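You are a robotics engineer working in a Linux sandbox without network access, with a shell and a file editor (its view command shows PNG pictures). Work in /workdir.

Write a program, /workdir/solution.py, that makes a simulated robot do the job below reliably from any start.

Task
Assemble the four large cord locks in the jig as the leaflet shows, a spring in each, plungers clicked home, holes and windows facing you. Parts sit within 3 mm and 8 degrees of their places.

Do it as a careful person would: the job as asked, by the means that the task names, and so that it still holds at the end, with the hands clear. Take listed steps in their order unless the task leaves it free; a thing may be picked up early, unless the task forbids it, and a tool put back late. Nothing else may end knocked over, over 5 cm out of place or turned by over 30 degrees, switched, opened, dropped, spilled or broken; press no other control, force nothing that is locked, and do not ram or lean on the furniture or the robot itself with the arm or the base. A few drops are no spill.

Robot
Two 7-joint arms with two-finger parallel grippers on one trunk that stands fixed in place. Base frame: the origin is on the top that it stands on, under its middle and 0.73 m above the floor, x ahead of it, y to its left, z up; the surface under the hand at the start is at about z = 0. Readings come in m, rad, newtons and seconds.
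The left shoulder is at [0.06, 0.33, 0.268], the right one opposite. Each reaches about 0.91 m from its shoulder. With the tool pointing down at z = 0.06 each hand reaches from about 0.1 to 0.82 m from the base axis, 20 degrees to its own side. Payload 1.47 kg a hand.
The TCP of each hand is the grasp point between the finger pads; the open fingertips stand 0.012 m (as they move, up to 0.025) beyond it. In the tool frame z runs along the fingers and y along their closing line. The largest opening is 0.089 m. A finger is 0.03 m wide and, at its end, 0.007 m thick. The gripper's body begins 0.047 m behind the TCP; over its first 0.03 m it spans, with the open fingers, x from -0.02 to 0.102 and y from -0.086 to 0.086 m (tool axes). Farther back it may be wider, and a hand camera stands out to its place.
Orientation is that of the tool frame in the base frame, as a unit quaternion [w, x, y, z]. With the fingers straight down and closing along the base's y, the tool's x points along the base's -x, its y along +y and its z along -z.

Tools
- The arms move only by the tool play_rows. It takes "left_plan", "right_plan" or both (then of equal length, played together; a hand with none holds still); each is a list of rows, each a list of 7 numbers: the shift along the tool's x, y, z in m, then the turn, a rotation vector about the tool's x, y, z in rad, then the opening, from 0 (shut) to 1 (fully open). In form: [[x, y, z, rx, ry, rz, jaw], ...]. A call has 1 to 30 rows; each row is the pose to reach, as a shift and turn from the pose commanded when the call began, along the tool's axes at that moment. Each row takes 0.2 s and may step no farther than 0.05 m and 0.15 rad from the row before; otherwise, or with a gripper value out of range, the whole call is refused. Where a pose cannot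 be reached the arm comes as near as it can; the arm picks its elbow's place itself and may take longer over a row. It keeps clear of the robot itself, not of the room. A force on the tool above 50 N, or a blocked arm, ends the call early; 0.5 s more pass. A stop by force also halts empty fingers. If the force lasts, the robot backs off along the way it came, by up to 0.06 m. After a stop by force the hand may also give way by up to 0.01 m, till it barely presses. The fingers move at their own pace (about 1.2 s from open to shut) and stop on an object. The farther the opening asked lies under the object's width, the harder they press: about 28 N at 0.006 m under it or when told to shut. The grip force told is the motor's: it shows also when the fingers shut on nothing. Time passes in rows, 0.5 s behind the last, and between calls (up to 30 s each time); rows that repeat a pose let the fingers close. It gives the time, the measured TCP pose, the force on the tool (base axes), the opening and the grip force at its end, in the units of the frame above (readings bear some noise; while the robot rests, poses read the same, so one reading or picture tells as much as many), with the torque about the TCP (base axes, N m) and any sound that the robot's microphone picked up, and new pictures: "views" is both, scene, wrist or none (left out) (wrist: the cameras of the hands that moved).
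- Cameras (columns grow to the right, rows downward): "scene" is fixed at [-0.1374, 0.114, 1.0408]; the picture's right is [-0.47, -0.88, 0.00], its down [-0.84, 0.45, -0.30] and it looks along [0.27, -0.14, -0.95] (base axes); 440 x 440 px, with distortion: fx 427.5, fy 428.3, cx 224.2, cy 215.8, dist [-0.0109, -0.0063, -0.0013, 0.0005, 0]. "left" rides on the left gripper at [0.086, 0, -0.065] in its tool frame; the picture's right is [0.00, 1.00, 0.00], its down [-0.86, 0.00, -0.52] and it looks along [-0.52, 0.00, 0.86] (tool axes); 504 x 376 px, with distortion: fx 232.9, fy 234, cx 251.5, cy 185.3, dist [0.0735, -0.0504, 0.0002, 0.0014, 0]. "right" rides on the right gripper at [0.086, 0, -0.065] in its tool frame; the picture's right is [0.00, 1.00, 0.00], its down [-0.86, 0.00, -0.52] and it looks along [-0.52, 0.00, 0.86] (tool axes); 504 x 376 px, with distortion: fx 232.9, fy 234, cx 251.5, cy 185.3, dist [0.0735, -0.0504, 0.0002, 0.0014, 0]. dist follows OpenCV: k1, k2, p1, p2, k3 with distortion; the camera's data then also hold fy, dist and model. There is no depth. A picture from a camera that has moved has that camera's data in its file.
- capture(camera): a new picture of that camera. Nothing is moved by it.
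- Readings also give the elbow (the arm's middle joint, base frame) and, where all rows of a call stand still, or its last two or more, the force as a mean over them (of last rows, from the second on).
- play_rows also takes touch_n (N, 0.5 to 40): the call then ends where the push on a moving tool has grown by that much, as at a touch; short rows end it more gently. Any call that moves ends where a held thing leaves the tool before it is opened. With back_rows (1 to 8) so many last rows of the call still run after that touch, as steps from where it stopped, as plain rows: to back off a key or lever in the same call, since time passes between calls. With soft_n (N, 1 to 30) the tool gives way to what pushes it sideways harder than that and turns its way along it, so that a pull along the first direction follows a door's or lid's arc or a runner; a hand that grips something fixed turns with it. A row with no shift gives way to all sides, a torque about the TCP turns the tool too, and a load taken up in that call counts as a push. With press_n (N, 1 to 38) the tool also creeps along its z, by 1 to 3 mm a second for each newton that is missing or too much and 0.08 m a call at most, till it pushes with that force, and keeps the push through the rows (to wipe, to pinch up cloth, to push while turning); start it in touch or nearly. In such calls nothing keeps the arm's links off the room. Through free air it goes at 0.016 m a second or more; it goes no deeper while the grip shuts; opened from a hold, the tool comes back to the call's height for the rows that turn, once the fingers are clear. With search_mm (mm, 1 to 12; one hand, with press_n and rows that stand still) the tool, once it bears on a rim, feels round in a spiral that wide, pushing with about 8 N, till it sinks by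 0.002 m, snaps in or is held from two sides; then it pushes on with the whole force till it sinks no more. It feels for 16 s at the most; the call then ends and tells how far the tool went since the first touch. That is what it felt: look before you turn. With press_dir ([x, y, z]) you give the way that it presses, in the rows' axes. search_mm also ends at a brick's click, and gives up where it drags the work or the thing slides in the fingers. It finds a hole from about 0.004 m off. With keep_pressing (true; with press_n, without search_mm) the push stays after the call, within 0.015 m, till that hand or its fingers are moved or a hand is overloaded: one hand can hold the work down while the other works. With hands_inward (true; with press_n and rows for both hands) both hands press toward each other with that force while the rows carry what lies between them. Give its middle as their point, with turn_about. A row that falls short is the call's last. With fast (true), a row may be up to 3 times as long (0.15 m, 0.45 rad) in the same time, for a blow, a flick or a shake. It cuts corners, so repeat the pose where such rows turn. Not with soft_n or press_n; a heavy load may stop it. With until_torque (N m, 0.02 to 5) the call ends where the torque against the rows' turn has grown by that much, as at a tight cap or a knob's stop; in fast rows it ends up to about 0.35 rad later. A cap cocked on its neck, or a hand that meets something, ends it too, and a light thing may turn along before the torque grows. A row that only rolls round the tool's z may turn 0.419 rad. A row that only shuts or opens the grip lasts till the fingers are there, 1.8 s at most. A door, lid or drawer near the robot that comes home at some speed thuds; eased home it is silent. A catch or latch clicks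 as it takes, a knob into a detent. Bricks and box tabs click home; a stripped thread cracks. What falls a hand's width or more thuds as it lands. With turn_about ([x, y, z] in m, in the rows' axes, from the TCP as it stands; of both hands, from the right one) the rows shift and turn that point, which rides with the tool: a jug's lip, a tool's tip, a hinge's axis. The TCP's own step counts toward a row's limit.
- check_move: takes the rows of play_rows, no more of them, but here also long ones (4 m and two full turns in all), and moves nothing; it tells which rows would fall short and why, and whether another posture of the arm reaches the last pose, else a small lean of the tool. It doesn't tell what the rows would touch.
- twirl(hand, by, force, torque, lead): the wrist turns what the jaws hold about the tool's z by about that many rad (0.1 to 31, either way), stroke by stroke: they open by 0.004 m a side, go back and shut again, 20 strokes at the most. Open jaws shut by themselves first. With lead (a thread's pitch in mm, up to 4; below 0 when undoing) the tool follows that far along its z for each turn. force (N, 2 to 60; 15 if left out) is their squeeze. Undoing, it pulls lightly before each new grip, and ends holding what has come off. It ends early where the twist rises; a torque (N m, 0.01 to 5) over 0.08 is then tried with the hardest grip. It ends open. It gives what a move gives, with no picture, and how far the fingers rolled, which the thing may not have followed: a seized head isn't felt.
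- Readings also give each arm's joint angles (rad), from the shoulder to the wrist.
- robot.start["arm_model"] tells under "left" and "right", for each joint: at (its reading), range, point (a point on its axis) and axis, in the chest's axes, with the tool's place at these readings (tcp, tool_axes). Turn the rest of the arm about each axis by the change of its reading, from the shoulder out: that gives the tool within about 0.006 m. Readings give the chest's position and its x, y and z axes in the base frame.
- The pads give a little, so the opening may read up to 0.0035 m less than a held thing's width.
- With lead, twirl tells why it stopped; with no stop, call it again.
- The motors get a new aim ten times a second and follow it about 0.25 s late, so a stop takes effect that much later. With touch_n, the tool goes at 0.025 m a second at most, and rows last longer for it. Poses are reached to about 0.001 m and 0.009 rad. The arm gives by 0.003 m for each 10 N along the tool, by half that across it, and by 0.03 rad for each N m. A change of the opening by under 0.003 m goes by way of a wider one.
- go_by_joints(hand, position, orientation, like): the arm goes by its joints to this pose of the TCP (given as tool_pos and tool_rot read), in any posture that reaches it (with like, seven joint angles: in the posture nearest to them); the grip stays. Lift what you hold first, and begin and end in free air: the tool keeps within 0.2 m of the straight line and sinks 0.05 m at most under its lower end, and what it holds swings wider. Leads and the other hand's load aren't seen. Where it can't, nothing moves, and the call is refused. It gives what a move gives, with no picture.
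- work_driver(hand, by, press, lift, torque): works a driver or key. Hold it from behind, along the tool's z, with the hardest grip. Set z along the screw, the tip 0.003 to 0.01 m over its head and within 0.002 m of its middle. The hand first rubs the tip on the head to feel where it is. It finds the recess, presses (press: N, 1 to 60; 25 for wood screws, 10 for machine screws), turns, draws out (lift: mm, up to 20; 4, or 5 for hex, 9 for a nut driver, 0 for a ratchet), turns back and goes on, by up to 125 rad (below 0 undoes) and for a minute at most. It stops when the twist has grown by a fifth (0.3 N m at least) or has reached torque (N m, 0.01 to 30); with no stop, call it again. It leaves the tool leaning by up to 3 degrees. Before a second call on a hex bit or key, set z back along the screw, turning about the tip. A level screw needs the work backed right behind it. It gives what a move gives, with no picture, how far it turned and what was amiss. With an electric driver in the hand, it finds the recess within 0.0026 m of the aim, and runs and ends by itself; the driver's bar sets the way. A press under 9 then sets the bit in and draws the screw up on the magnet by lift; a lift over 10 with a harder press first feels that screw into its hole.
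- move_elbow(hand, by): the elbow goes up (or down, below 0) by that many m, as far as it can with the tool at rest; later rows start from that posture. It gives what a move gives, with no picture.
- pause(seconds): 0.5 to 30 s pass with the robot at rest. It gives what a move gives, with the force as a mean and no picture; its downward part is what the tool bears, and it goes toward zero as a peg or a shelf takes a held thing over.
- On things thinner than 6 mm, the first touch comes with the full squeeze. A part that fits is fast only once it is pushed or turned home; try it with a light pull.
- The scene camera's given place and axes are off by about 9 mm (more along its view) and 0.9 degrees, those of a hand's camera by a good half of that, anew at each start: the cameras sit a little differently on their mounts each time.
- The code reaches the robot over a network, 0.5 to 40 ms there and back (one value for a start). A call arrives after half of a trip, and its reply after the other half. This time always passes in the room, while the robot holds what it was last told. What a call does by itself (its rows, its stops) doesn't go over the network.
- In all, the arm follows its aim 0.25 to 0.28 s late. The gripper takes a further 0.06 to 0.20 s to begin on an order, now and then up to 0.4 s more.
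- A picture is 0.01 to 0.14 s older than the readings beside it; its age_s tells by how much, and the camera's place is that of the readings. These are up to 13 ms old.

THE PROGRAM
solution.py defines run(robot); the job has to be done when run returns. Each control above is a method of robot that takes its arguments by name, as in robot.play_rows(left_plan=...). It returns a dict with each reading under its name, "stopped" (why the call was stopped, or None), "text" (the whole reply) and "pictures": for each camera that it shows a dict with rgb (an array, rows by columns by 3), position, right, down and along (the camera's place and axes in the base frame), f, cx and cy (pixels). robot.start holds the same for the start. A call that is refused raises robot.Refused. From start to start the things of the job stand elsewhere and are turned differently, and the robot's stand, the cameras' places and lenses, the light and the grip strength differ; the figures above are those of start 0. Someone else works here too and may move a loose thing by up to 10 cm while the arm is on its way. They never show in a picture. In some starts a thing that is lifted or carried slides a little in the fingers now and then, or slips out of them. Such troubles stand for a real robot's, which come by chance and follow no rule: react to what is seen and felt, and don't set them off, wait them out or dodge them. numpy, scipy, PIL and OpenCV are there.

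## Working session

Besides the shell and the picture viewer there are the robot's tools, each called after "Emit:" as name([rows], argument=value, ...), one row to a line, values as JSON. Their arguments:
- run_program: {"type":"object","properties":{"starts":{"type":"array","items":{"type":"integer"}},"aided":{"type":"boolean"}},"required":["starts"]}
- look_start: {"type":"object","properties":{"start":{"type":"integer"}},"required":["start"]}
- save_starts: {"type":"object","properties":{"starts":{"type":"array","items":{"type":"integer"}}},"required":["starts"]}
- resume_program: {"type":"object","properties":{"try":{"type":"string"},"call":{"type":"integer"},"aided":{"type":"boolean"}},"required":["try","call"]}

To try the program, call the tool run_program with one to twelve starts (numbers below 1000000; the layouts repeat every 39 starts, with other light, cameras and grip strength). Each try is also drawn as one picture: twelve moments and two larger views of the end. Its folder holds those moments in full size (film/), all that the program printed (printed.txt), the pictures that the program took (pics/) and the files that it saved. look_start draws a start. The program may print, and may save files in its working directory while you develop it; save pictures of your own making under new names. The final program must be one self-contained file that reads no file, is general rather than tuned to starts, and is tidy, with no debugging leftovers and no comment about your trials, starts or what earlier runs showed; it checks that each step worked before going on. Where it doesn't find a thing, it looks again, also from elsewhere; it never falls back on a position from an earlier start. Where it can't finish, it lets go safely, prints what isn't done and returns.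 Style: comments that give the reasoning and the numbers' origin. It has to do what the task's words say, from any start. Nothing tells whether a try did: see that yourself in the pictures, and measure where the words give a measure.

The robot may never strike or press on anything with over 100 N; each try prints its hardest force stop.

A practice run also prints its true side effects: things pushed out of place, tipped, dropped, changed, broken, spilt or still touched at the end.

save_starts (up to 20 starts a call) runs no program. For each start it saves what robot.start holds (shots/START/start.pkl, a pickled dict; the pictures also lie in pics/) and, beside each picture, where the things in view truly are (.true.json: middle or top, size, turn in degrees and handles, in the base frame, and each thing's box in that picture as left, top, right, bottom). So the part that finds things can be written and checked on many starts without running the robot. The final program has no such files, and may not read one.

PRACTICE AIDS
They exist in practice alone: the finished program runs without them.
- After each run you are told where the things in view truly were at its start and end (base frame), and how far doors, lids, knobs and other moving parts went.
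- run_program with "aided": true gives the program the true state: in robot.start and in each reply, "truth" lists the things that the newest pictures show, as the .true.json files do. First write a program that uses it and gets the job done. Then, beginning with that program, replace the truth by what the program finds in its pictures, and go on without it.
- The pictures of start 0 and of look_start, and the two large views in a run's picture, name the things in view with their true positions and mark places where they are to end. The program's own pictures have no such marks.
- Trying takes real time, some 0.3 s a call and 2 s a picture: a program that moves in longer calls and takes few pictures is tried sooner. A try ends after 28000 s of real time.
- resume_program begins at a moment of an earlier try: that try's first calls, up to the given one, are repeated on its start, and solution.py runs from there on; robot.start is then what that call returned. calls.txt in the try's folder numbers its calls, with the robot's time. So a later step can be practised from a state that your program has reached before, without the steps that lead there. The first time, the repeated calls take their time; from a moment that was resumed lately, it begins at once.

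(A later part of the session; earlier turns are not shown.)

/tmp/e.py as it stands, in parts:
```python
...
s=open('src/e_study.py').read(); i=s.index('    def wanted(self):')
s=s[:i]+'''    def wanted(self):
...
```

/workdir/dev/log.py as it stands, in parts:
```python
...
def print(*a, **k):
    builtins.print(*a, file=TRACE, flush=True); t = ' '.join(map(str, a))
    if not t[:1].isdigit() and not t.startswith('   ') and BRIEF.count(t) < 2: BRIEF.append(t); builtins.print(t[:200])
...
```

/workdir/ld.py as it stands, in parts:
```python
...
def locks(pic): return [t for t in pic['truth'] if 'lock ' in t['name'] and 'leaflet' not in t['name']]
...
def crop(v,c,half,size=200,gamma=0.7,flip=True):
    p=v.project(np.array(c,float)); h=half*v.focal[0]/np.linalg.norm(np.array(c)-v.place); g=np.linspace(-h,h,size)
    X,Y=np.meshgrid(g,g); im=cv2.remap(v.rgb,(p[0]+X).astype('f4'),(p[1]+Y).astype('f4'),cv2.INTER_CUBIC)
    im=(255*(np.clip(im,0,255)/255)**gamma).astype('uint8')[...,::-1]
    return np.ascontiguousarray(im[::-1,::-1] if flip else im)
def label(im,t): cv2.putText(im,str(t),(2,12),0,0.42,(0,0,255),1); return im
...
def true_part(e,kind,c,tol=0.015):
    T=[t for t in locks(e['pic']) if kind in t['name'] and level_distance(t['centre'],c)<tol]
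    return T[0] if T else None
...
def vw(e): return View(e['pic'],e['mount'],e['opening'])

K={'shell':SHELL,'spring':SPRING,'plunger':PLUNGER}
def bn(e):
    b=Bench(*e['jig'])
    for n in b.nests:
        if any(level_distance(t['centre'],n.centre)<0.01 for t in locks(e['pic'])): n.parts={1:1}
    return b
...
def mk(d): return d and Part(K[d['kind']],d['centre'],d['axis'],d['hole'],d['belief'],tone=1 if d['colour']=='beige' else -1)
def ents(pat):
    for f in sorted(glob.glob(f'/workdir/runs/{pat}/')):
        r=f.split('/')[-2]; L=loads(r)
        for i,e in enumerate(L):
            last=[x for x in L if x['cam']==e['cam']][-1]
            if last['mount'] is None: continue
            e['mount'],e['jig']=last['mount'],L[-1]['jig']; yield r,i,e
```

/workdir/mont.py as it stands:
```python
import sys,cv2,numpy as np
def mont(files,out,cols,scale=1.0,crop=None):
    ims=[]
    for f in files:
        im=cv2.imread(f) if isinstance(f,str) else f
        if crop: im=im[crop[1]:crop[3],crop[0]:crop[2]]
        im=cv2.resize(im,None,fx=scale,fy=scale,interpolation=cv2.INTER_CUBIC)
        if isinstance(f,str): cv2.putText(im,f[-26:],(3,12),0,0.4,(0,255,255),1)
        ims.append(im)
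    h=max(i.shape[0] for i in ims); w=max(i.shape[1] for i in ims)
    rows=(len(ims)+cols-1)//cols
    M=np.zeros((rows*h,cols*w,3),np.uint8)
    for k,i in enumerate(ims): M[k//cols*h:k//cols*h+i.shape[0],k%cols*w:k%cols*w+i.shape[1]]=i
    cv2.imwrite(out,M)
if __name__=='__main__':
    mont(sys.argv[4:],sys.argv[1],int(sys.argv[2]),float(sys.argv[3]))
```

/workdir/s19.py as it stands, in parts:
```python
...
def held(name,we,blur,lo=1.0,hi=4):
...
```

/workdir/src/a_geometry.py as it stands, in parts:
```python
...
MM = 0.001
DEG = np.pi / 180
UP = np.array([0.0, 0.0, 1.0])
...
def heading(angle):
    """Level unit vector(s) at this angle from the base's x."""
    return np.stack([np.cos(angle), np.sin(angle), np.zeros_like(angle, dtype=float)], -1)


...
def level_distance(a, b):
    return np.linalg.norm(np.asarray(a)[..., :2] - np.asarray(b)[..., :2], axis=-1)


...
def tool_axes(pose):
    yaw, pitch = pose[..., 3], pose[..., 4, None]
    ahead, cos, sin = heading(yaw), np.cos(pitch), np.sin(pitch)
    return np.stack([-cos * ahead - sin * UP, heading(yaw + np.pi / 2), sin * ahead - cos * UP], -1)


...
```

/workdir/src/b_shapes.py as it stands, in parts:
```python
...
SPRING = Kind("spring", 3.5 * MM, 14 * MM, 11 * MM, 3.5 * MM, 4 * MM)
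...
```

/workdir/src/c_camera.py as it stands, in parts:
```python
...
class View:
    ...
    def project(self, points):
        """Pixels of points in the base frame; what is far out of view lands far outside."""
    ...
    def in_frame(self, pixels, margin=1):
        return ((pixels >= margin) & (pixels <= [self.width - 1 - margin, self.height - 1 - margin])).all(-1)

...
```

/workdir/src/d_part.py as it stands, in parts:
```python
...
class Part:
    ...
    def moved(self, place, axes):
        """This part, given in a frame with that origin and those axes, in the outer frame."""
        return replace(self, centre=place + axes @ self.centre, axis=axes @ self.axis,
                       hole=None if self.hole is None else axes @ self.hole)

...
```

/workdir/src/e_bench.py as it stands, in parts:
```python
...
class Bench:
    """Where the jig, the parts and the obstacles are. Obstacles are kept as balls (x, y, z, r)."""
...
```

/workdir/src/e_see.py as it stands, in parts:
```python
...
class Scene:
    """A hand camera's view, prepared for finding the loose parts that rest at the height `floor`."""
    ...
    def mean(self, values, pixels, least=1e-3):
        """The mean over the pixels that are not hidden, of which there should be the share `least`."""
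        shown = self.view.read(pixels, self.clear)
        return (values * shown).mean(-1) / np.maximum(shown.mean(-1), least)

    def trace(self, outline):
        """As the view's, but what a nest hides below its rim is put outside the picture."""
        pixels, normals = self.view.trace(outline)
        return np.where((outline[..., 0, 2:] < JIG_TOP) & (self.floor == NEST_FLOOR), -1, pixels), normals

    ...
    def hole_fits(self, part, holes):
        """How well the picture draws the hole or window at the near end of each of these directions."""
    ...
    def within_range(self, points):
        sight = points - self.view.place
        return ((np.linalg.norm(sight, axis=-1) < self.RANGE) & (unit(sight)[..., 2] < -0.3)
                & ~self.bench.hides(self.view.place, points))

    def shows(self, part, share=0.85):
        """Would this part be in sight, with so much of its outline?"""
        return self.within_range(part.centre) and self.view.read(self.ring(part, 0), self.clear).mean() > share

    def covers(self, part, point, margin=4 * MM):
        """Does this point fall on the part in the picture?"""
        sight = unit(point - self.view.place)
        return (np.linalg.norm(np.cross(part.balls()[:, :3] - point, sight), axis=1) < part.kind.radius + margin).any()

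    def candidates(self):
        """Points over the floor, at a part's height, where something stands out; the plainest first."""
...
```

```bash
cd /workdir && python ev.py 027_start128 296 460; grep -n "set_jaw\|bring_over\|tool\[" runs/027_start128/trace.txt | awk -F: '$1>420' | grep -i "plunger\|grip/set_jaw" | cut -c1-250 | head -24
```

```text
296:GRIP(l183,127,28,-80,-0 o 0.0142 g 14.3) 302:DOWN(l358,-64,35,-110,-72)
 c blpl(360.1,-56.2)b7.1 c blpl(360.7,-56.3)b12.1 c c blpl(360.1,-52.7)b11.4 c blpl(362.5,-54.8)b13.4 c c blpl(361.,-54.8)b11.1 c c blpl(360.5,-54.9)b12.1 blpl(360.4,-54.9)b13.1 324:GRIP(l362,-55,37,-32,-0 o 0.0145 g 11.0) 327:Setback: the black plunger slipped out of the fingers.
 sl*9 c blpl(332.,106.8)b3.2T c blpl(331.5,106.7)b0.9T c c blpl(331.7,105.9)b3.3T c blpl(333.6,107.2)b7.8T blpl(333.,107.2)b1.9T 359:GRIP(l324,106,28,-0,0 o 0.0207 g 27.1) 364:DOWN(l335,188,28,10,-0)
 c blpl(343.3,190.4)b3.8T c blpl(342.5,189.7)b11.7T c blpl(342.3,190.5)b5.0T blpl(345.4,188.7)b8.6T 375:GRIP(l344,190,28,150,0 o 0.0141 g 13.5) 380:DOWN(l345,189,27,140,0)
 c blpl(342.5,189.6)b8.4T c blpl(342.8,189.5)b10.4T c blpl(343.3,188.4)b8.4T blpl(345.4,187.4)b8.5T 391:GRIP(l344,189,28,140,0 o 0.0141 g 13.2) 396:DOWN(l345,190,28,130,0)
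 c blpl(348.5,184.)b8.2T c blpl(343.8,189.8)b11.3T c blpl(344.4,189.2)b11.4T blpl(343.6,191.)b5.3T 407:GRIP(l334,203,28,-50,-0 o 0.0138 g 13.9) 413:DOWN(l339,-64,35,-110,-72)
 c blpl(339.9,-56.1)b11.0 c blpl(340.6,-56.)b11.6 c c blpl(340.7,-53.2)b12.3 c blpl(339.1,-54.2)b11.1 c c blpl(340.9,-54.7)b11.9 blpl(340.4,-54.4)b12.0 435:GRIP(l340,-55,37,124,0 o 0.0143 g 14.3) 'snap' 441:DO(l265,145,64,180,0)
 c bepl(304.2,-52.1)b8.9 c c bepl(303.6,-50.7)b10.1 c bepl(306.2,-50.8)b10.9 c bepl(304.9,-51.6)b3.7 bepl(304.9,-51.3)b5.8 457:GRIP(l305,-50,38,-29,0 o 0.0146 g 13.4)
427:324 [747+0.9] do/attempt/take_turn/fetch/pick/grip/set_jaw t759 l 1 [361.5 -54.7  36.8] [-31.7  -0.4] o 0.0145 g 11.0 F [0.1, -0.4, 0.2] 
429:327 [749+4.4] do/attempt/take_turn/put_plunger/bring_over t766 l 21 [313.3  67.2  92.3] [91.5  0. ] o 0.0136 g 0.7 F [-0.1, 0.5, -0.8] 
481:359 [817+0.9] do/attempt/take_turn/fetch/move_into_open/pick/grip/set_jaw t834 l 1 [323.9 106.3  28.1] [-0.2  0. ] o 0.0207 g 27.1 F [0.4, 0.0, 0.1] 
501:375 [850+1.3] do/attempt/take_turn/fetch/move_into_open/pick/grip/set_jaw t874 l 1 [344.5 189.7  27.6] [149.7   0.1] o 0.0141 g 13.5 F [-0.1, -0.7, -0.5] 
521:391 [885+1.3] do/attempt/take_turn/fetch/move_into_open/pick/grip/set_jaw t912 l 1 [344.2 189.4  27.5] [139.7   0.1] o 0.0141 g 13.2 F [0.4, -0.6, 0.4] 
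541:407 [917+1.0] do/attempt/take_turn/fetch/move_into_open/pick/grip/set_jaw t949 l 1 [333.8 203.4  28.4] [-50.3  -0.3] o 0.0138 g 13.9 F [-0.7, 0.5, -0.7] 
575:435 [966+0.8] do/attempt/take_turn/fetch/pick/grip/set_jaw t1016 l 1 [340.3 -55.3  36.9] [124.2   0.3] o 0.0143 g 14.3 F [-0.5, 0.0, 0.5] 
577:438 [969+5.5] do/attempt/take_turn/put_plunger/bring_over t1023 l 25 [265.3 145.2  77.6] [179.5   0.1] o 0.0141 g 14.5 F [0.3, -0.2, 0.8] 
578:     #132 shell [0.265, 0.144, 0.026] y89 t0 tool[ 0.4  1.1 51.5]; spring [0.265, 0.144, 0.024] y-16 t0 tool[ 0.4  1.1 53.5]; plunger [0.265, 0.145, 0.051] y-79 t0 tool[ 0.4  0.  26.5] held[-0.2  0.  27.6]
581:441 [977+0.9] do/attempt/take_turn/put_plunger/let_go/set_jaw t1027 l 1 [265.  145.3  63.5] [179.5   0. ] o 0.0224 g 0.0 F [-0.3, -0.4, 0.2] 
604:457 [1007+1.1] do/attempt/take_turn/fetch/pick/grip/set_jaw t1064 l 1 [305.  -50.1  38.3] [-28.8   0. ] o 0.0146 g 13.4 F [-0.5, -1.1, 0.5] 
606:460 [1010+3.5] do/attempt/take_turn/put_plunger/bring_over t1070 l 19 [286.1  38.4  93.8] [78.2 -0.2] o 0.0146 g 13.0 F [0.3, 0.6, 1.2] 
607:461 [1013+4.3] do/attempt/take_turn/put_plunger/bring_over t1075 l 19 [265.7  94.7  79.4] [149.7  -0. ] o 0.0146 g 13.2 F [-0.2, 0.5, -0.3] 
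608:     #139 spring [0.266, 0.095, 0.024] y15 t0 tool[ 0.6 -1.  55.6]; shell [0.266, 0.095, 0.026] y-90 t0 tool[ 0.6 -1.  53.6]; plunger [0.264, 0.095, 0.051] y-90 t0 tool[-1.1 -0.  28.6] held[-1.5  0.  28.9]
611:464 [1020+1.2] do/attempt/take_turn/put_plunger/let_go/set_jaw t1078 l 1 [267.1  93.8  65.4] [149.7  -0. ] o 0.0223 g 0.1 F [-0.1, -0.7, 0.4] 
639:485 [1056+1.0] do/attempt/take_turn/fetch/pick/grip/set_jaw t1126 l 1 [ 212.8 -254.6   37.8] [-153.1    0.4] o 0.0146 g 13.8 F [0.8, 0.2, -0.5] 
641:488 [1059+5.7] do/attempt/take_turn/put_plunger/bring_over t1135 l 30 [263.8  45.2  79.7] [-180.     0.1] o 0.0146 g 12.8 F [0.4, 0.2, -0.5] 
642:     #146 spring [0.266, 0.046, 0.024] y45 t0 tool[ 2.8 -1.1 55.6]; shell [0.266, 0.046, 0.026] y-90 t0 tool[ 2.8 -1.1 53.6]; plunger [0.265, 0.045, 0.051] y-90 t0 tool[ 1.8 -0.  28.6] held[ 0.7  0.  28.1]
645:491 [1067+1.0] do/attempt/take_turn/put_plunger/let_go/set_jaw t1138 l 1 [263.8  45.9  64.8] [-180.    0.] o 0.0224 g 0.1 F [-0.5, 0.4, -0.7] 
672:510 [1103+1.1] do/attempt/take_turn/fetch/pick/grip/set_jaw t1185 l 1 [ 218.8 -100.1   37. ] [-109.6    0. ] o 0.0143 g 11.9 F [-0.1, -0.3, -0.7] 
674:513 [1105+4.9] do/attempt/take_turn/put_plunger/bring_over t1193 l 25 [264.3  -5.   78.1] [179.7   0.2] o 0.0143 g 11.9 F [0.5, 0.1, 0.2] 
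675:     #154 spring [0.265, -0.004, 0.024] y-55 t0 tool[ 1.5 -1.1 54.2]; shell [0.265, -0.005, 0.026] y89 t0 tool[ 1.5 -0.1 52.2]; plunger [0.265, -0.005, 0.051] y-90 t0 tool[ 1.4 -0.2 27.2] held[ 0.6  0.  27.2]
678:516 [1112+0.8] do/attempt/take_turn/put_plunger/let_go/set_jaw t1196 l 1 [264.1  -4.1  64.3] [179.8   0.2] o 0.0226 g 0.2 F [0.0, -0.3, 0.1] 
```

```bash
cd /workdir && cat > m2.py <<'EOF'
import re,glob,sys,numpy as np
w=lambda a,p=180:(a+p/2)%p-p/2
R=[]
for f in sorted(glob.glob('runs/0[1-9]*/trace.txt')):
    if f.split('/')[1]<(sys.argv[1] if len(sys.argv)>1 else '012'): continue
    last=None;cur=None
    for l in open(f):
        m=re.match(r'\s+#\d+ (.*)',l)
        if m:
            ps=re.findall(r'plunger \[([^]]*)\] y(-?\d+) t(\d+)( tool\[[^]]*\])?',m[1])
            if ps and 'held' not in l: last=ps[0]
            elif ps and cur and 'held' in l:
                p=[p for p in ps if float(p[0].split(',')[2])>0.045]
                if p: cur['ask2']=w(cur['yaw2']-90-int(p[0][1])); cur['t2']=int(p[0][2]); R.append(cur); cur=None
            continue
        m=re.match(r'(\d+) \[\S+\] (\S*) t\d+ [lr] \d+ \[([^]]*)\] \[([^]]*)\] o (\S+) g (\S+)',l)
        if not m: continue
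        yaw,pitch=map(float,m[4].split())
        if m[2].endswith('set_jaw') and ('grip' in m[2] or 'pick' in m[2]) and last and 0.0125<float(m[5])<0.016 and int(last[2])<3:
            cur=dict(run=f.split('/')[1],n=m[1],ask=w(yaw-90-int(last[1])),o=float(m[5])*1000,g=float(m[6]),pitch=pitch)
        elif cur: cur['yaw2']=yaw; cur['o2']=float(m[5])*1000
R.sort(key=lambda r:abs(r['ask']))
print(len(R))
for r in R:
    if abs(r['ask'])>3.5 or abs(r['ask2']-r['ask'])>1.6: print(r['run'],r['n'],'ask %.1f -> %.1f  o %.1f -> %.1f g %.1f pitch %.0f t%d'%(r['ask'],r['ask2'],r['o'],r['o2'],r['g'],r['pitch'],r['t2']))
z=[r for r in R if abs(r['ask'])<=3.5]; print(len(z),np.percentile([r['o'] for r in z],[0,10,50,90,100]))
import collections
G=collections.defaultdict(list)
for r in R: G[r['run']].append((round(abs(r['ask'])),round(r['o'],1)))
for k in sorted(G)[-12:]: print(k,G[k])
EOF
python m2.py
```

```text
101
027_start128 435 ask 0.2 -> -11.5  o 14.3 -> 14.1 g 14.3 pitch 0 t0
027_start128 229 ask -0.7 -> -13.3  o 14.5 -> 14.2 g 11.5 pitch 0 t1
022_start68 166 ask -1.1 -> -13.0  o 14.5 -> 13.9 g 9.1 pitch 0 t0
021_start65 238 ask -6.9 -> -7.2  o 14.0 -> 14.0 g 9.6 pitch 0 t0
027_start143 265 ask -7.0 -> -7.3  o 14.0 -> 14.0 g 12.1 pitch 0 t0
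022_start68 287 ask -9.5 -> -9.8  o 14.4 -> 14.4 g 11.8 pitch 6 t0
024_start54 382 ask -9.5 -> -10.1  o 14.0 -> 14.0 g 8.6 pitch -0 t0
027_start118 243 ask -9.9 -> -10.6  o 13.9 -> 13.9 g 11.6 pitch -0 t0
027_start119 641 ask 10.5 -> 9.9  o 14.1 -> 14.1 g 8.2 pitch -0 t1
022_start60 1021 ask 10.7 -> 10.4  o 13.8 -> 13.8 g 11.3 pitch -0 t0
019_start57 275 ask 12.3 -> 11.6  o 14.0 -> 14.0 g 11.9 pitch 0 t0
027_start130 427 ask 12.5 -> 12.2  o 14.1 -> 14.1 g 13.3 pitch 11 t0
018_start42 159 ask -12.9 -> -12.9  o 14.0 -> 14.0 g 9.6 pitch 0 t0
022_start68 185 ask -13.8 -> -13.6  o 13.9 -> 13.9 g 12.3 pitch 0 t0
024_start70 420 ask -13.8 -> -13.2  o 13.7 -> 13.7 g 15.9 pitch 0 t0
022_start54 789 ask -15.4 -> -15.1  o 14.4 -> 14.4 g 9.6 pitch 6 t0
024_start54 344 ask -17.0 -> -17.6  o 14.5 -> 14.5 g 9.0 pitch 0 t0
024_start70 400 ask 19.8 -> 20.0  o 14.4 -> 14.4 g 14.4 pitch -0 t0
027_start119 590 ask 24.7 -> 24.0  o 14.4 -> 14.4 g 8.4 pitch 0 t0
021_start52 364 ask -26.3 -> -27.1  o 14.3 -> 14.3 g 11.9 pitch 11 t0
024_start60 294 ask 26.4 -> 25.9  o 14.4 -> 14.4 g 11.2 pitch 0 t0
019_start61 247 ask 29.2 -> 29.0  o 14.4 -> 14.4 g 9.3 pitch 0 t0
027_start119 618 ask -29.6 -> -29.7  o 14.3 -> 14.3 g 8.1 pitch -0 t0
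027_start128 457 ask -29.8 -> -30.3  o 14.6 -> 14.6 g 13.4 pitch 0 t0
024_start69 235 ask -30.6 -> -30.6  o 13.9 -> 13.9 g 13.9 pitch -0 t1
024_start70 379 ask 36.5 -> 35.7  o 13.8 -> 13.8 g 14.7 pitch 6 t1
78 [14.   14.2  14.4  14.53 14.8 ]
024_start60 [(0, 14.4), (0, 14.3), (2, 14.3), (26, 14.4)]
024_start63 [(0, 14.3), (0, 14.5), (1, 14.3), (2, 14.6)]
024_start69 [(0, 14.4), (1, 14.2), (2, 14.5), (31, 13.9)]
024_start70 [(1, 14.8), (14, 13.7), (20, 14.4), (36, 13.8)]
027_start117 [(0, 14.5), (0, 14.4), (1, 14.3), (2, 14.2)]
027_start118 [(0, 14.3), (1, 14.5), (2, 14.1), (2, 14.3), (10, 13.9)]
027_start119 [(1, 14.2), (10, 14.1), (25, 14.4), (30, 14.3)]
027_start121 [(0, 14.4), (0, 14.5), (0, 14.4), (1, 14.4)]
027_start128 [(0, 14.6), (0, 14.3), (1, 14.3), (1, 14.5), (30, 14.6)]
027_start129 [(0, 14.2), (0, 14.5), (1, 14.3), (2, 14.3)]
027_start130 [(0, 14.4), (1, 14.4), (1, 14.4), (12, 14.1)]
027_start143 [(0, 14.4), (0, 14.1), (1, 14.4), (7, 14.0)]
```

```bash
cd /workdir && sed -n 20,60p ld.py && cat > m3.py <<'EOF'
from ld import *
R=[];ims=[]
for pat in ('024*','027*'):
  for r,i,e in ents(pat):
    if not(e['held'] and e['held']['kind']=='plunger' and e['tag'].endswith('bring_over')): continue
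    v=vw(e); held=mk(e['held']); p=held.moved(v.tool_place,v.tool_axes)
    tr=[t for t in locks(e['pic']) if 'plunger' in t['name'] and np.linalg.norm(np.array(t['centre'])-p.centre)<0.006]
    if not tr: continue
    sc=Scene(v,Bench(*e['jig'])); sc.clear[:]=1
    yaws=(tr[0]['yaw']+90+np.arange(-40,41))*DEG; s=sc.hole_fits(p,heading(yaws))
    best=max(((sc.hole_fits(replace(p,centre=p.centre+dz*MM*UP+dy*MM*v.tool_axes[:,1]),heading(yaws))) for dz in (-1.5,-1,-.5,0,.5,1,1.5) for dy in (0,)),key=lambda s:s.max())
    R.append((r[-3:],held.colour,int(np.argmax(s))-40,round(float(s.max()),2),int(np.argmax(best))-40,round(float(best.max()),2)))
    ims.append(label(crop(v,p.centre,0.016,140),f"{R[-1][2]} {R[-1][4]}"))
print(R)
ims=ims[:54]
while len(ims)%9: ims.append(0*ims[0])
cv2.imwrite('v/a.png',np.vstack([np.hstack(ims[i:i+9]) for i in range(0,len(ims),9)]))
EOF
python m3.py | cut -c1-2500
```

```text
import os
CAL=pickle.load(open('/workdir/cal.pkl','rb')) if os.path.exists('/workdir/cal.pkl') else {}
def entries(runs=None):
    for r in runs or RUNS:
        L=loads(r); main=L[0]['cam']
        for i,e in enumerate(L):
            if e['cam']==main:
                if r in CAL: e['mount'],e['jig']=CAL[r][0],CAL[r][1:]
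                else: last=[x for x in L if x['cam']==main][-1]; e['mount'],e['jig']=last['mount'],last['jig']
                yield r,i,e
def vw(e): return View(e['pic'],e['mount'],e['opening'])

K={'shell':SHELL,'spring':SPRING,'plunger':PLUNGER}
def bn(e):
    b=Bench(*e['jig'])
    for n in b.nests:
        if any(level_distance(t['centre'],n.centre)<0.01 for t in locks(e['pic'])): n.parts={1:1}
    return b
def pmap(f,items):
    import multiprocessing as mp
    cv2.setNumThreads(1)
    with mp.Pool(2) as p: return p.map(f,items,chunksize=4)

def mk(d): return d and Part(K[d['kind']],d['centre'],d['axis'],d['hole'],d['belief'],tone=1 if d['colour']=='beige' else -1)
def ents(pat):
    for f in sorted(glob.glob(f'/workdir/runs/{pat}/')):
        r=f.split('/')[-2]; L=loads(r)
        for i,e in enumerate(L):
            last=[x for x in L if x['cam']==e['cam']][-1]
            if last['mount'] is None: continue
            e['mount'],e['jig']=last['mount'],L[-1]['jig']; yield r,i,e
[('t54', 'black', -6, 0.29, -7, 0.32), ('t54', 'beige', 0, 0.51, 0, 0.52), ('t54', 'black', -5, 0.31, -5, 0.36), ('t54', 'beige', -1, 0.4, -1, 0.61), ('t54', 'beige', 0, 0.29, 1, 0.54), ('t60', 'black', -3, 0.33, -1, 0.4), ('t60', 'beige', -1, 0.42, -1, 0.46), ('t60', 'black', -3, 0.17, -4, 0.37), ('t60', 'beige', -3, 0.42, -2, 0.49), ('t63', 'black', -2, 0.38, -2, 0.47), ('t63', 'beige', -1, 0.5, 1, 0.54), ('t63', 'black', -3, 0.31, -2, 0.36), ('t63', 'beige', -1, 0.57, -1, 0.57), ('t69', 'black', -3, 0.43, -3, 0.43), ('t69', 'beige', -4, 0.29, -16, 0.4), ('t69', 'black', -1, 0.56, -1, 0.56), ('t69', 'beige', -3, 0.42, -2, 0.53), ('t70', 'black', -4, 0.46, -4, 0.46), ('t70', 'beige', 0, 0.37, 0, 0.42), ('t70', 'black', -2, 0.47, -2, 0.47), ('t70', 'beige', -2, 0.48, -1, 0.52), ('117', 'black',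 -18, 0.31, -3, 0.37), ('117', 'beige', -1, 0.25, -2, 0.37), ('117', 'black', -2, 0.33, -3, 0.46), ('117', 'beige', -2, 0.36, 0, 0.47), ('118', 'black', -2, 0.38, -2, 0.4), ('118', 'beige', 1, 0.53, 2, 0.53), ('118', 'black', -2, 0.34, -2, 0.34), ('118', 'beige', 2, 0.16, -1, 0.47), ('118', 'beige', 1, 0.47, -1, 0.51), ('119', 'black', 3, 0.44, 2, 0.44), ('119', 'beige', 0, 0.4, 1, 0.42), ('119', 'black', 4, 0.28, -1, 0.33), ('119', 'beige', 1, 0.53, 1, 0.57), ('121', 'black', -3, 0.37, -2, 0.42), ('121', 'beige', 0, 0.47, -1, 0.56), ('121', 'black', -2, 0.3, -2, 0.3), ('121', 'beige', -1, 0.61, -1, 0.61), ('128', 'black', -2, 0.3, -2, 0.39), ('128', 'black', -1, 0.22, -1, 0.37), ('128', 'beige', -4, 0.36, -4, 0.39), ('128', 'black', 1, 0.5, 1, 0.5), ('128', 'beige', 4, 0.47, 4, 0.47), ('129', 'black', -4, 0.43, -4, 0.43), ('129', 'beige', 4, 0.52, 4, 0.52), ('129', 'black', -6, 0.22, -3, 0.38), ('129', 'beige', -1, 0.46, 2, 0.53), ('130', 'black', -3, 0.45, -2, 0.47), ('130', 'beige', -2, 0.44, -1, 0.51), ('130', 'black', -18, 0.42, -18, 0.49), ('130', 'beige', -8, 0.21, -7, 0.5), ('143', 'black', -21, 0.37, -25, 0.4), ('143', 'beige', -2, 0.42, -2, 0.57), ('143', 'black', -4, 0.32, -1, 0.48), ('143', 'beige', -1, 0.44, -2, 0.57)]
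```

View /workdir/v/a.png

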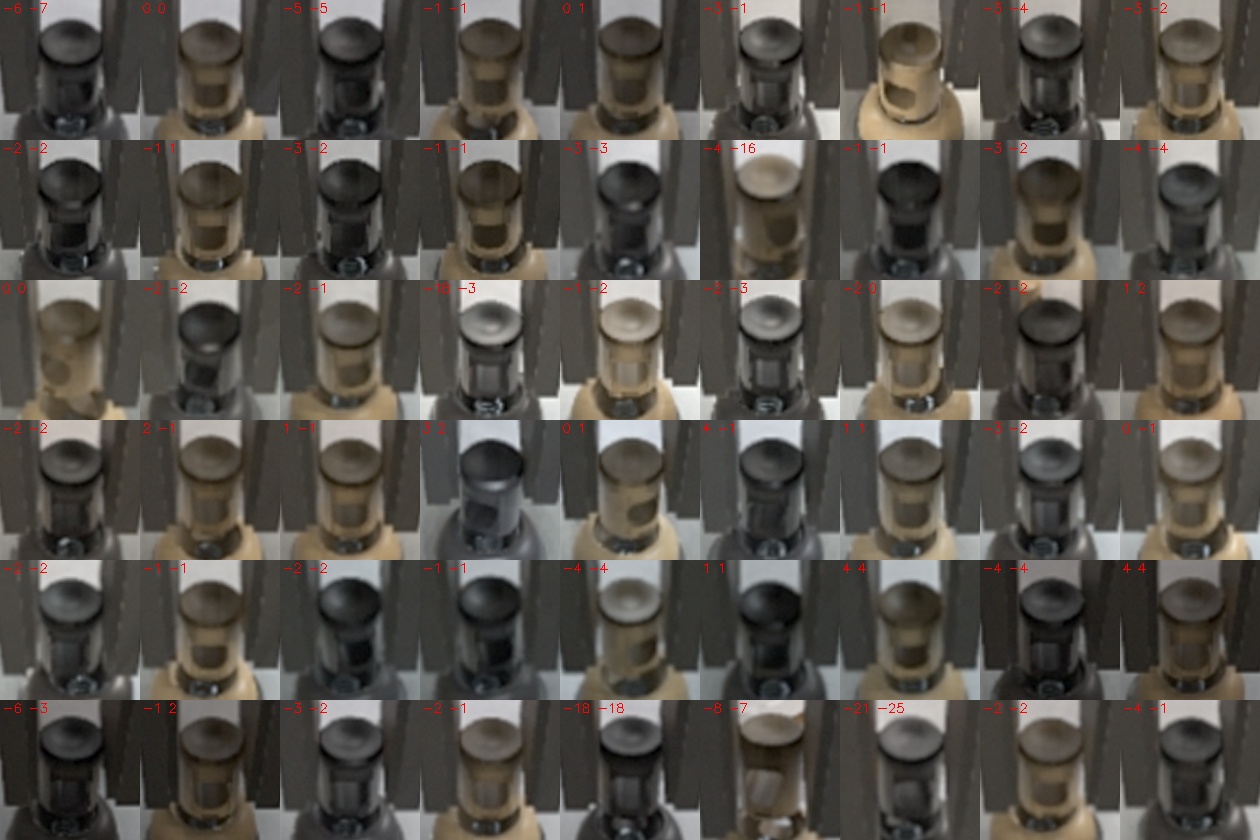

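```bash
cd /workdir && cat > m3.py <<'EOF'
from ld import *
R=[]
for pat in ('024*','027*'):
  for r,i,e in ents(pat):
    if not(e['held'] and e['held']['kind']=='plunger' and e['tag'].endswith('bring_over')): continue
    v=vw(e); held=mk(e['held']); p=held.moved(v.tool_place,v.tool_axes)
    tr=[t for t in locks(e['pic']) if 'plunger' in t['name'] and np.linalg.norm(np.array(t['centre'])-p.centre)<0.006]
    if not tr: continue
    sc=Scene(v,Bench(*e['jig'])); sc.clear[:]=1
    off=np.arange(-90,90,2); yaws=(tr[0]['yaw']+90+off)*DEG
    s=np.max([sc.hole_fits(replace(p,centre=p.centre+dz*MM*UP),heading(yaws)) for dz in (-1,0,1)],0)
    f=lambda c:s[np.abs(off-c)<=8].max()/s.max()
    R.append([f(0),f(24),f(-24),s.max()])
R=np.array(R); print(np.sort(R[:,0])[:8].round(2)); print(np.percentile(R[:,1:3],[10,25,50,75,90]).round(2))
for t in (0.6,0.7,0.75,0.8): print(t,(R[:,0]<t).mean().round(3),(R[:,1:3]<t).mean().round(2))
EOF
python m3.py; for s in 119 117; do grep -n -B4 -A2 "stopped on its way" runs/027_start$s/trace.txt | cut -c1-420; done; grep -n -B12 -A3 "does not enter" runs/027_start118/trace.txt | cut -c1-330
```

```text
[0.86 0.87 0.96 1.   1.   1.   1.   1.  ]
[0.4  0.45 0.55 0.65 0.84]
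0.6 0.0 0.64
0.7 0.0 0.8
0.75 0.0 0.87
0.8 0.0 0.87
529-365 [861+1.1] do/attempt/take_turn/fetch/find/study/go_close/raise_elbow move_elbow  [[-0.0544, 0.2721, 0.5356], [-0.1116, -0.4799, 0.4553]] t: 854.6 left_tool_pos: [0.3035, 0.3294, 0.0885] left_tool_rot: [0.001, 0.468, 0.884, -0.001] left_w
530-366 [862+0.5] do/attempt/take_turn/fetch/find/study/go_close/can_follow left REFUSED ["(row 22: the arm would meet the robot's body; short by 0.009 m and 0.017 rad; no clear posture reaches the las"]
531-368 [863+3.6] do/attempt/take_turn/fetch/find/study/go_close t860 l 27 [163.7 315.5  61.4] [-179.6   25. ] o 0.0581 g 0.1 F [0.5, 0.3, -0.3] {'stopped': "stopped in row 25 (left hand): the arm was blocked (arm near the robot's body); the comman"}
532-     #131 shell [0.175, 0.318, 0.011] y-87 t0 
533:Setback: the left arm was stopped on its way.
534-369 [867+1.0] do/attempt/recover/lift t862 l 6 [173.  315.7  81.9] [-179.6   25. ] o 0.0581 g 0.1 F [0.2, 0.4, -0.4] 
535-370 [867+0.5] do/attempt/take_turn/fetch/find/study/go_close/can_follow left REFUSED ["(row 3: the arm would meet the robot's body; short by 0.003 m and 0.07 rad; no clear posture reaches the last "]
--
620-       update_map blpl15 blpl-1 stsp-4 blpl14 stsp7 blpl-1 bepl18 blpl0 stsp19 stsp-3 stsp15 stsp20 bepl22 besh10
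621-431 [987+2.0] do/attempt/take_turn/fetch/find/look_somewhere_new t1002 r 24 [217.1 260.9  88.3] [-39.3   0.2] o 0.0889 g 0.0 F [0.4, -1.0, -0.1] 
622-     TEXT t: 1001.8 left_tool_pos: [0.2865, 0.5557, 0.3292] left_tool_rot: [0.0, 1.0, 0.0, 0.0] left_wrist_force: [0.0, -0.5, 0.3] left_moment: [0.04, 0.01, -0.01] left_opening: 0.0889 left_grip_force: 0.1 left_joint angles: [-0.075, -0.646, -0.506, 2.238, -0.297, 1.491, -0.468] left_elbow: [-0.082, 0.3453, 0
623-     #155 shell [0.175, 0.318, 0.011] y-87 t0 
624:Setback: the right arm was stopped on its way.
625-433 [989+2.5] do/attempt/take_turn/fetch/find/study/go_close/park/move_high t1007 r 21 [ 425.7 -364.2  253. ] [-116.1    0.1] o 0.0889 g 0.1 F [0.3, -0.4, -0.5] 
626-434 [992+2.2] do/attempt/take_turn/fetch/find/study/go_close/park/move_high t1011 r 20 [ 287.6 -558.5  330.2] [-150.2    0.1] o 0.0889 g 0.0 F [0.2, 0.8, -0.4] 
455-353 [781+3.2] do/attempt/take_turn/fetch/find/study/go_close t807 l 23 [ 185.9 -132.4   84.5] [61.1  4.9] o 0.0441 g 0.1 F [0.0, 0.0, -0.3] 
456-354 [784+3.7] do/attempt/take_turn/fetch/find/study/go_close t811 l 23 [ 159.4 -226.4   79.1] [14.3 -0.2] o 0.0441 g 0.1 F [0.3, 0.2, -0.5] 
457-     TEXT t: 811.2 left_tool_pos: [0.1594, -0.2264, 0.0791] left_tool_rot: [-0.002, -0.124, 0.992, -0.001] left_wrist_force: [0.3, 0.2, -0.5] left_moment: [0.0, 0.0, -0.03] left_opening: 0.0441 left_grip_force: 0.1 left_joint angles: [1.337, 0.494, 0.063, 1.824, -0.037, 0.824, -1.477] left_elbow: [0.1006, 0.1
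458-     #104 plunger [0.128, -0.235, 0.01] y-15 t0 
459:Setback: the left arm was stopped on its way.
460-355 [787+1.0] do/attempt/take_turn/fetch/find/study/go_close/can_follow left REFUSED ["(row 25: the arm would meet the robot's body; short by 0.002 m and 0.052 rad; no clear posture reaches the las"]
461-356 [788+0.2] do/attempt/take_turn/fetch/find/study/go_close/can_follow left REFUSED ['(row 1: the arm would meet the other arm; short by 0.007 m and 0.0 rad; no clear posture reaches the last pose']
417-       add seen beige plunger [ 365.9 -181.2    9.5] b5.7 -> beige plunger [ 365.7 -181.3    9.5] b50.0 y-5.4 hs0.64 es4.24
418-322 [731+2.0] do/attempt/take_turn/fetch/pick/grip/hover t725 l 16 [ 374.  -190.    78.8] [38.2 -0.1] o 0.0225 g 0.0 F [0.3, -0.3, -1.4] 
419-323 [733+2.8] do/attempt/take_turn/fetch/pick/grip/hover t729 l 16 [ 364.6 -181.2   55.5] [84.4 -0.2] o 0.0225 g 0.1 F [-0.4, 0.4, -0.5] 
420-     #99 plunger [0.366, -0.182, 0.01] y-4 t0 
421-       add seen beige plunger [ 365.7 -180.8    9.5] b5.5 -> beige plunger [ 365.8 -181.3    9.5] b50.0 y-5.5 hs0.73 es4.68
422-324 [736+1.0] do/attempt/take_turn/fetch/pick/grip/feel_for/straight t731 l 4 [ 365.7 -182.5   36.9] [84.4 -0.2] o 0.0225 g 0.1 F [-0.2, 0.2, -0.2] 
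423-325 [738+1.3] do/attempt/take_turn/fetch/pick/grip/set_jaw t733 l 1 [ 366.5 -182.    37.1] [84.4 -0.2] o 0.0143 g 11.6 F [-0.7, -0.7, -0.2] 
424-326 [739+1.9] do/attempt/take_turn/fetch/pick/lift t735 l 7 [ 365.5 -182.2   92.1] [84.4 -0.2] o 0.0143 g 11.6 F [0.3, 0.5, 0.5] 
425-328 [741+6.0] do/attempt/take_turn/put_plunger/bring_over t741 l 28 [313.6  45.4  77.7] [-180.     0.2] o 0.0143 g 11.7 F [-0.4, -0.1, 0.2] 
426-     #100 shell [0.317, 0.045, 0.026] y-90 t1 tool[ 4.3  1.1 52. ]; spring [0.317, 0.045, 0.024] y-17 t1 tool[ 4.3  1.1 54. ]; plunger [0.313, 0.045, 0.05] y-88 t1 tool[ 0.1  1.2 28. ] held[ 0.   0.  27.7]
427-329 [747+1.1] do/attempt/take_turn/put_plunger/feel_for/straight t742 l 2 [313.9  44.7  73.9] [-180.     0.2] o 0.0143 g 11.9 F [0.1, -0.6, -0.2] {'stopped': 'stopped in row 2 (left hand): the force on the tool changed by as much as was asked; the c'}
428-330 [748+1.6] do/attempt/take_turn/put_plunger/feel_for/straight t743 l 2 [314.9  44.8  72.9] [-180.    -0.1] o 0.0143 g 11.6 F [-0.1, -0.1, -0.1] {'stopped': 'stopped in row 2 (left hand): the force on the tool changed by as much as was asked; the c'}
429:Setback: the plunger does not enter shell 4.
430-331 [750+1.5] do/attempt/recover/lift t745 l 6 [314.5  45.4  92.5] [-180.    -0.2] o 0.0143 g 11.9 F [0.4, -0.8, 0.7] 
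431-333 [752+2.6] do/attempt/recover/set_down t748 l 14 [234.5  39.9  92.1] [170.1   0.2] o 0.0143 g 11.7 F [0.4, -0.1, 0.1] 
432-334 [755+3.0] do/attempt/recover/set_down/feel_for/straight t752 l 12 [234.9  39.6  37.7] [170.1   0.2] o 0.0143 g 11.7 F [-1.1, 0.3, 0.1] {'stopped': 'stopped in row 12 (left hand): the force on the tool changed by as much as was asked; the '}
```

```bash
cd /workdir && python ev.py 027_start119 0 520 | cut -c1-1500; cat > m4.py <<'EOF'
import re,glob,sys,numpy as np
for f in sorted(glob.glob('runs/02[1-9]*/trace.txt')):
    if '024' in f: continue
    o=[];cur=None
    for l in open(f):
        if l.startswith('     #') and 'held' in l and 'spring' in l and 'plunger' not in l:
            g=lambda k:re.search(k+r' \[([^]]*)\] y\S+ t(\d+) tool\[([^]]*)\]',l)
            a,b=g('spring'),g('shell')
            if a and b: d=np.array(a[3].split(),float)-np.array(b[3].split(),float); cur='%.0f,%.0f,%.0f t%s'%(*d,a[2])
        m=re.match(r'\s*(SPRING|spring) (\d) (\S+) \[(.*)\]',l)
        if m and cur: o.append(f"{m[2]}:({cur})"+('' if m[3]=='upright' else ' LEANS'+m[4])); cur=None
    if o: print(f.split('/')[1],' '.join(o))
EOF
python m4.py
```

```text
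P c blsh(269.1,77.9)b12.3 c c blsh(271.1,80.)b8.4 blsh(270.4,79.5)b11.0 21:GRIP(l266,79,33,-0,0 o 0.0277 g 9.9) 27:DO(l318,195,50,-174,0)
 c blsh(315.1,195.7)b13.2 c c blsh(316.3,195.5)b12.5 c besh(160.2,200.3)b4.7 sl*15 besh(159.3,199.7)b6.4 74:GRIP(l162,194,31,117,15 o 0.0271 g 8.1) 80:DOWN(l218,115,30,108,15)
 c besh(216.1,120.9)b8.5 besh(216.6,120.3)b8.8 87:GRIP(l216,120,33,106,0 o 0.0269 g 8.4) 93:DO(l314,144,50,180,0)
 c besh(313.5,145.)b9.2 c blsh(292.6,426.5)b11.1 blsh(293.2,427.4)b12.3 102:GRIP(l292,427,31,141,0 o 0.0271 g 7.7) 108:DO(l313,96,50,179,0)
 c blsh(314.1,97.)b13.8 c c blsh(316.2,97.)b13.2 X*6 c bepl(170.3,328.4)b1.7T c bepl(275.1,-2.7)b11.2 c stsp(259.8,-34.5)b8.5 c bepl(226.4,4.9)b12.3 c blpl(443.,-28.)b12.8 c stsp(380.9,28.1)b7.8 c stsp(421.,285.5)b6.5 c blpl(356.,161.8)b8.8 X*7 c bepl(178.7,303.1)b-2.7T c NO*3 c stsp(275.4,33.6)b2.4 c NO sl*19 X c bepl(168.1,318.9)b3.6 sl*16 P sr*6 P c bepl(226.5,5.)b12.7 c stsp(259.9,-34.5)b8.0 c bepl(274.5,-2.8)b11.5 c blpl(443.1,-28.1)b13.3 c stsp(380.9,28.)b6.5 c stsp(419.8,287.7)b7.6 c blpl(355.3,161.1)b6.3 c NO sl*12 c stsp(278.5,33.9)b1.0T c bepl(228.3,4.4)b10.7 U U c NO*5 sl*19 X c 368:Setback: the left arm was stopped on its way.
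 X X c stsp(169.4,321.6)b4.5T sl*21 P sr*4 431:Setback: the right arm was stopped on its way.
 P P X c besh(171.7,317.5)b7.1 X c besh(174.5,319.)b4.0 besh(174.3,319.2)b5.7 445:GRIP(l182,318,30,-177,25 o 0.0266 g 7.1) 450:DOWN(l323,323,30,-157,25)
 c besh(316.1,320.3)b10.1 besh(316.6,320.9)b11.6 457:GRIP(l315,319,32,-158,-0 o 0.0268 g 7.8) 462:DO(l314,44,50,179,0)
 c besh(314.8,45.5)b10.6 c stsp(275.2,33.1)b6.2 c c stsp(273.6,33.9)b1.2 NO 472:Setback: the steel spring is not where it was.
 c stsp(381.7,28.6)b7.4 c stsp(381.1,28.5)b8.1 stsp(381.5,27.7)b8.8 483:GRIP(l381,28,33,90,0 o 0.0068 g 5.3) 487:DO(l315,194,76,180,-0)
 c stsp(259.,-34.2)b8.5 c stsp(259.7,-34.9)b8.3 stsp(259.8,-33.9)b8.0 499:GRIP(l259,-35,33,130,0 o 0.0067 g 4.6) 503:DO(l316,146,76,180,-0)
 c stsp(419.6,288.7)b10.3 c stsp(419.1,288.7)b9.6 stsp(419.3,288.3)b7.5 514:GRIP(l419,287,33,-30,-0 o 0.0063 g 17.5) 519:DO(l315,94,76,180,0)

021_start52 1:(-1,1,-25 t2) 2:(0,1,-25 t0) 3:(-4,1,-25 t1) 4:(-6,2,-25 t0)
021_start65 1:(0,-1,-24 t1) 2:(-2,1,-25 t1) 3:(-1,0,-24 t0) 4:(0,1,-24 t1)
022_start54 1:(-4,1,-24 t1) LEANS20 2:(0,0,-23 t0) 3:(-4,-1,-26 t0) 4:(-4,-0,-25 t0)
022_start60 1:(-0,1,-23 t0) LEANS22 2:(-2,0,-27 t0) 3:(-2,-1,-27 t0)
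022_start67 1:(0,-2,-24 t0) 2:(-2,-0,-24 t0) 3:(-2,-0,-25 t1) 4:(-0,1,-24 t1)
022_start68 1:(-0,1,-25 t0) 2:(-1,-0,-25 t1) 3:(-1,1,-24 t0) 4:(1,1,-24 t0)
023_start46 1:(-2,1,-25 t0) 2:(0,3,-25 t0) 3:(0,-1,-24 t0)
023_start67 1:(-3,-0,-24 t1) 2:(-1,0,-24 t0) 3:(0,0,2 t0)
027_start117 1:(-1,-1,-24 t0) 2:(-1,1,-24 t0) 3:(-3,0,-25 t1) 4:(-1,0,-23 t0)
027_start118 1:(-0,0,-25 t0) 2:(0,0,-25 t1) 3:(-0,1,-25 t0) 4:(0,0,-25 t1)
027_start119 1:(-1,1,-24 t1) 2:(2,-2,-24 t0) 3:(0,2,-24 t0) 4:(-0,-1,-24 t0) LEANS34 4:(0,0,2 t0)
027_start121 1:(-2,2,-24 t1) 2:(-3,1,-24 t1) 3:(-2,2,-25 t2) 4:(-2,1,-24 t0) LEANS22 4:(0,-0,3 t0)
027_start128 1:(0,-1,-24 t0) 2:(-1,0,-24 t0) 3:(0,1,-25 t0) 4:(1,1,-24 t1)
027_start129 1:(-0,0,-24 t0) 2:(0,2,-24 t0) 3:(-1,-1,-24 t0) LEANS18 3:(1,-0,3 t1) 4:(-1,0,-25 t0)
027_start130 1:(1,-0,-23 t1) 2:(0,-1,-25 t1) 3:(-2,1,-24 t0) LEANS26 3:(-1,1,2 t0) 4:(-6,1,-23 t1)
027_start143 1:(-1,2,-24 t0) 2:(0,-2,-25 t1) 3:(0,1,-24 t0) 4:(1,0,-25 t1) LEANS52 4:(0,0,3 t1)
```

```bash
cd /workdir && cat > m5.py <<'EOF'
from ld import *
run,kind=sys.argv[1:3]; c=np.array([float(sys.argv[3]),float(sys.argv[4]),K[kind].height/2]); ims=[]; o=[]
for r,i,e in ents(run):
    v=vw(e); b=bn(e); p=v.project(c)
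    if v.in_frame(p,5) and np.linalg.norm(v.place-c)<0.3 and true_part(e,kind,c) and len(ims)<24:
        for n in b.nests: n.parts={}
        sc=Scene(v,b); q=sc.best(K[kind],c,.006); cand=sc.candidates(); k=[j for j,x in enumerate(cand) if sc.covers(q,x)]
        o.append(f"#{i} {e['cam'][0]} {e['tag'][-9:]} d{np.linalg.norm(v.place-c)*1000:.0f} b{q.belief:.1f} {q.colour} off{level_distance(q.centre,c)*1000:.0f} shows{int(sc.shows(q))}{int(sc.shows(q,.55))}{int(sc.within_range(c))} cand{k[:2]}")
        ims.append(label(crop(v,c,.04,200),i))
print('\n'.join(o))
while len(ims)%6: ims.append(0*ims[0])
cv2.imwrite('v/a.png',np.vstack([np.hstack(ims[i:i+6]) for i in range(0,len(ims),6)]))
EOF
python m5.py 027_start119 shell 0.175 0.318
```

```text
#7 l ring_over d282 b2.6 beige off4 shows011 cand[1, 6]
#8 l /go_close d255 b1.9 beige off2 shows000 cand[]
#10 l /go_close d190 b2.6 beige off5 shows000 cand[]
#15 l where_new d201 b7.3 beige off2 shows111 cand[0]
#18 l where_new d273 b-0.5 beige off1 shows011 cand[1, 3]
#25 l where_new d287 b-0.9 beige off1 shows111 cand[3]
#26 l rip/hover d237 b-inf black off25 shows001 cand[]
#27 l /go_close d278 b-1.3 beige off3 shows000 cand[]
#30 l /go_close d282 b1.6 beige off2 shows000 cand[]
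#31 l /go_close d236 b-0.7 beige off2 shows000 cand[]
#36 l /go_close d137 b4.7 beige off2 shows111 cand[0, 1]
#44 l /go_close d130 b5.0 beige off1 shows111 cand[0, 1]
#60 l where_new d203 b1.5 beige off2 shows111 cand[0, 2]
#67 l where_new d205 b6.4 beige off3 shows111 cand[0, 1]
#68 l /go_close d135 b5.0 beige off1 shows111 cand[0, 1]
#73 l where_new d212 b-1.1 beige off4 shows111 cand[0, 3]
#80 l where_new d180 b0.2 beige off6 shows111 cand[0, 1]
#81 l where_new d248 b1.0 beige off7 shows011 cand[1, 4]
#83 r where_new d198 b1.3 beige off1 shows111 cand[0, 1]
#91 l /go_close d298 b3.1 beige off9 shows000 cand[]
#111 l /go_close d225 b2.6 beige off2 shows000 cand[]
#113 l where_new d253 b3.8 beige off5 shows111 cand[1, 4]
#120 l where_new d218 b0.3 beige off6 shows011 cand[0, 3]
#130 l where_new d183 b8.6 beige off1 shows111 cand[1, 2]
```

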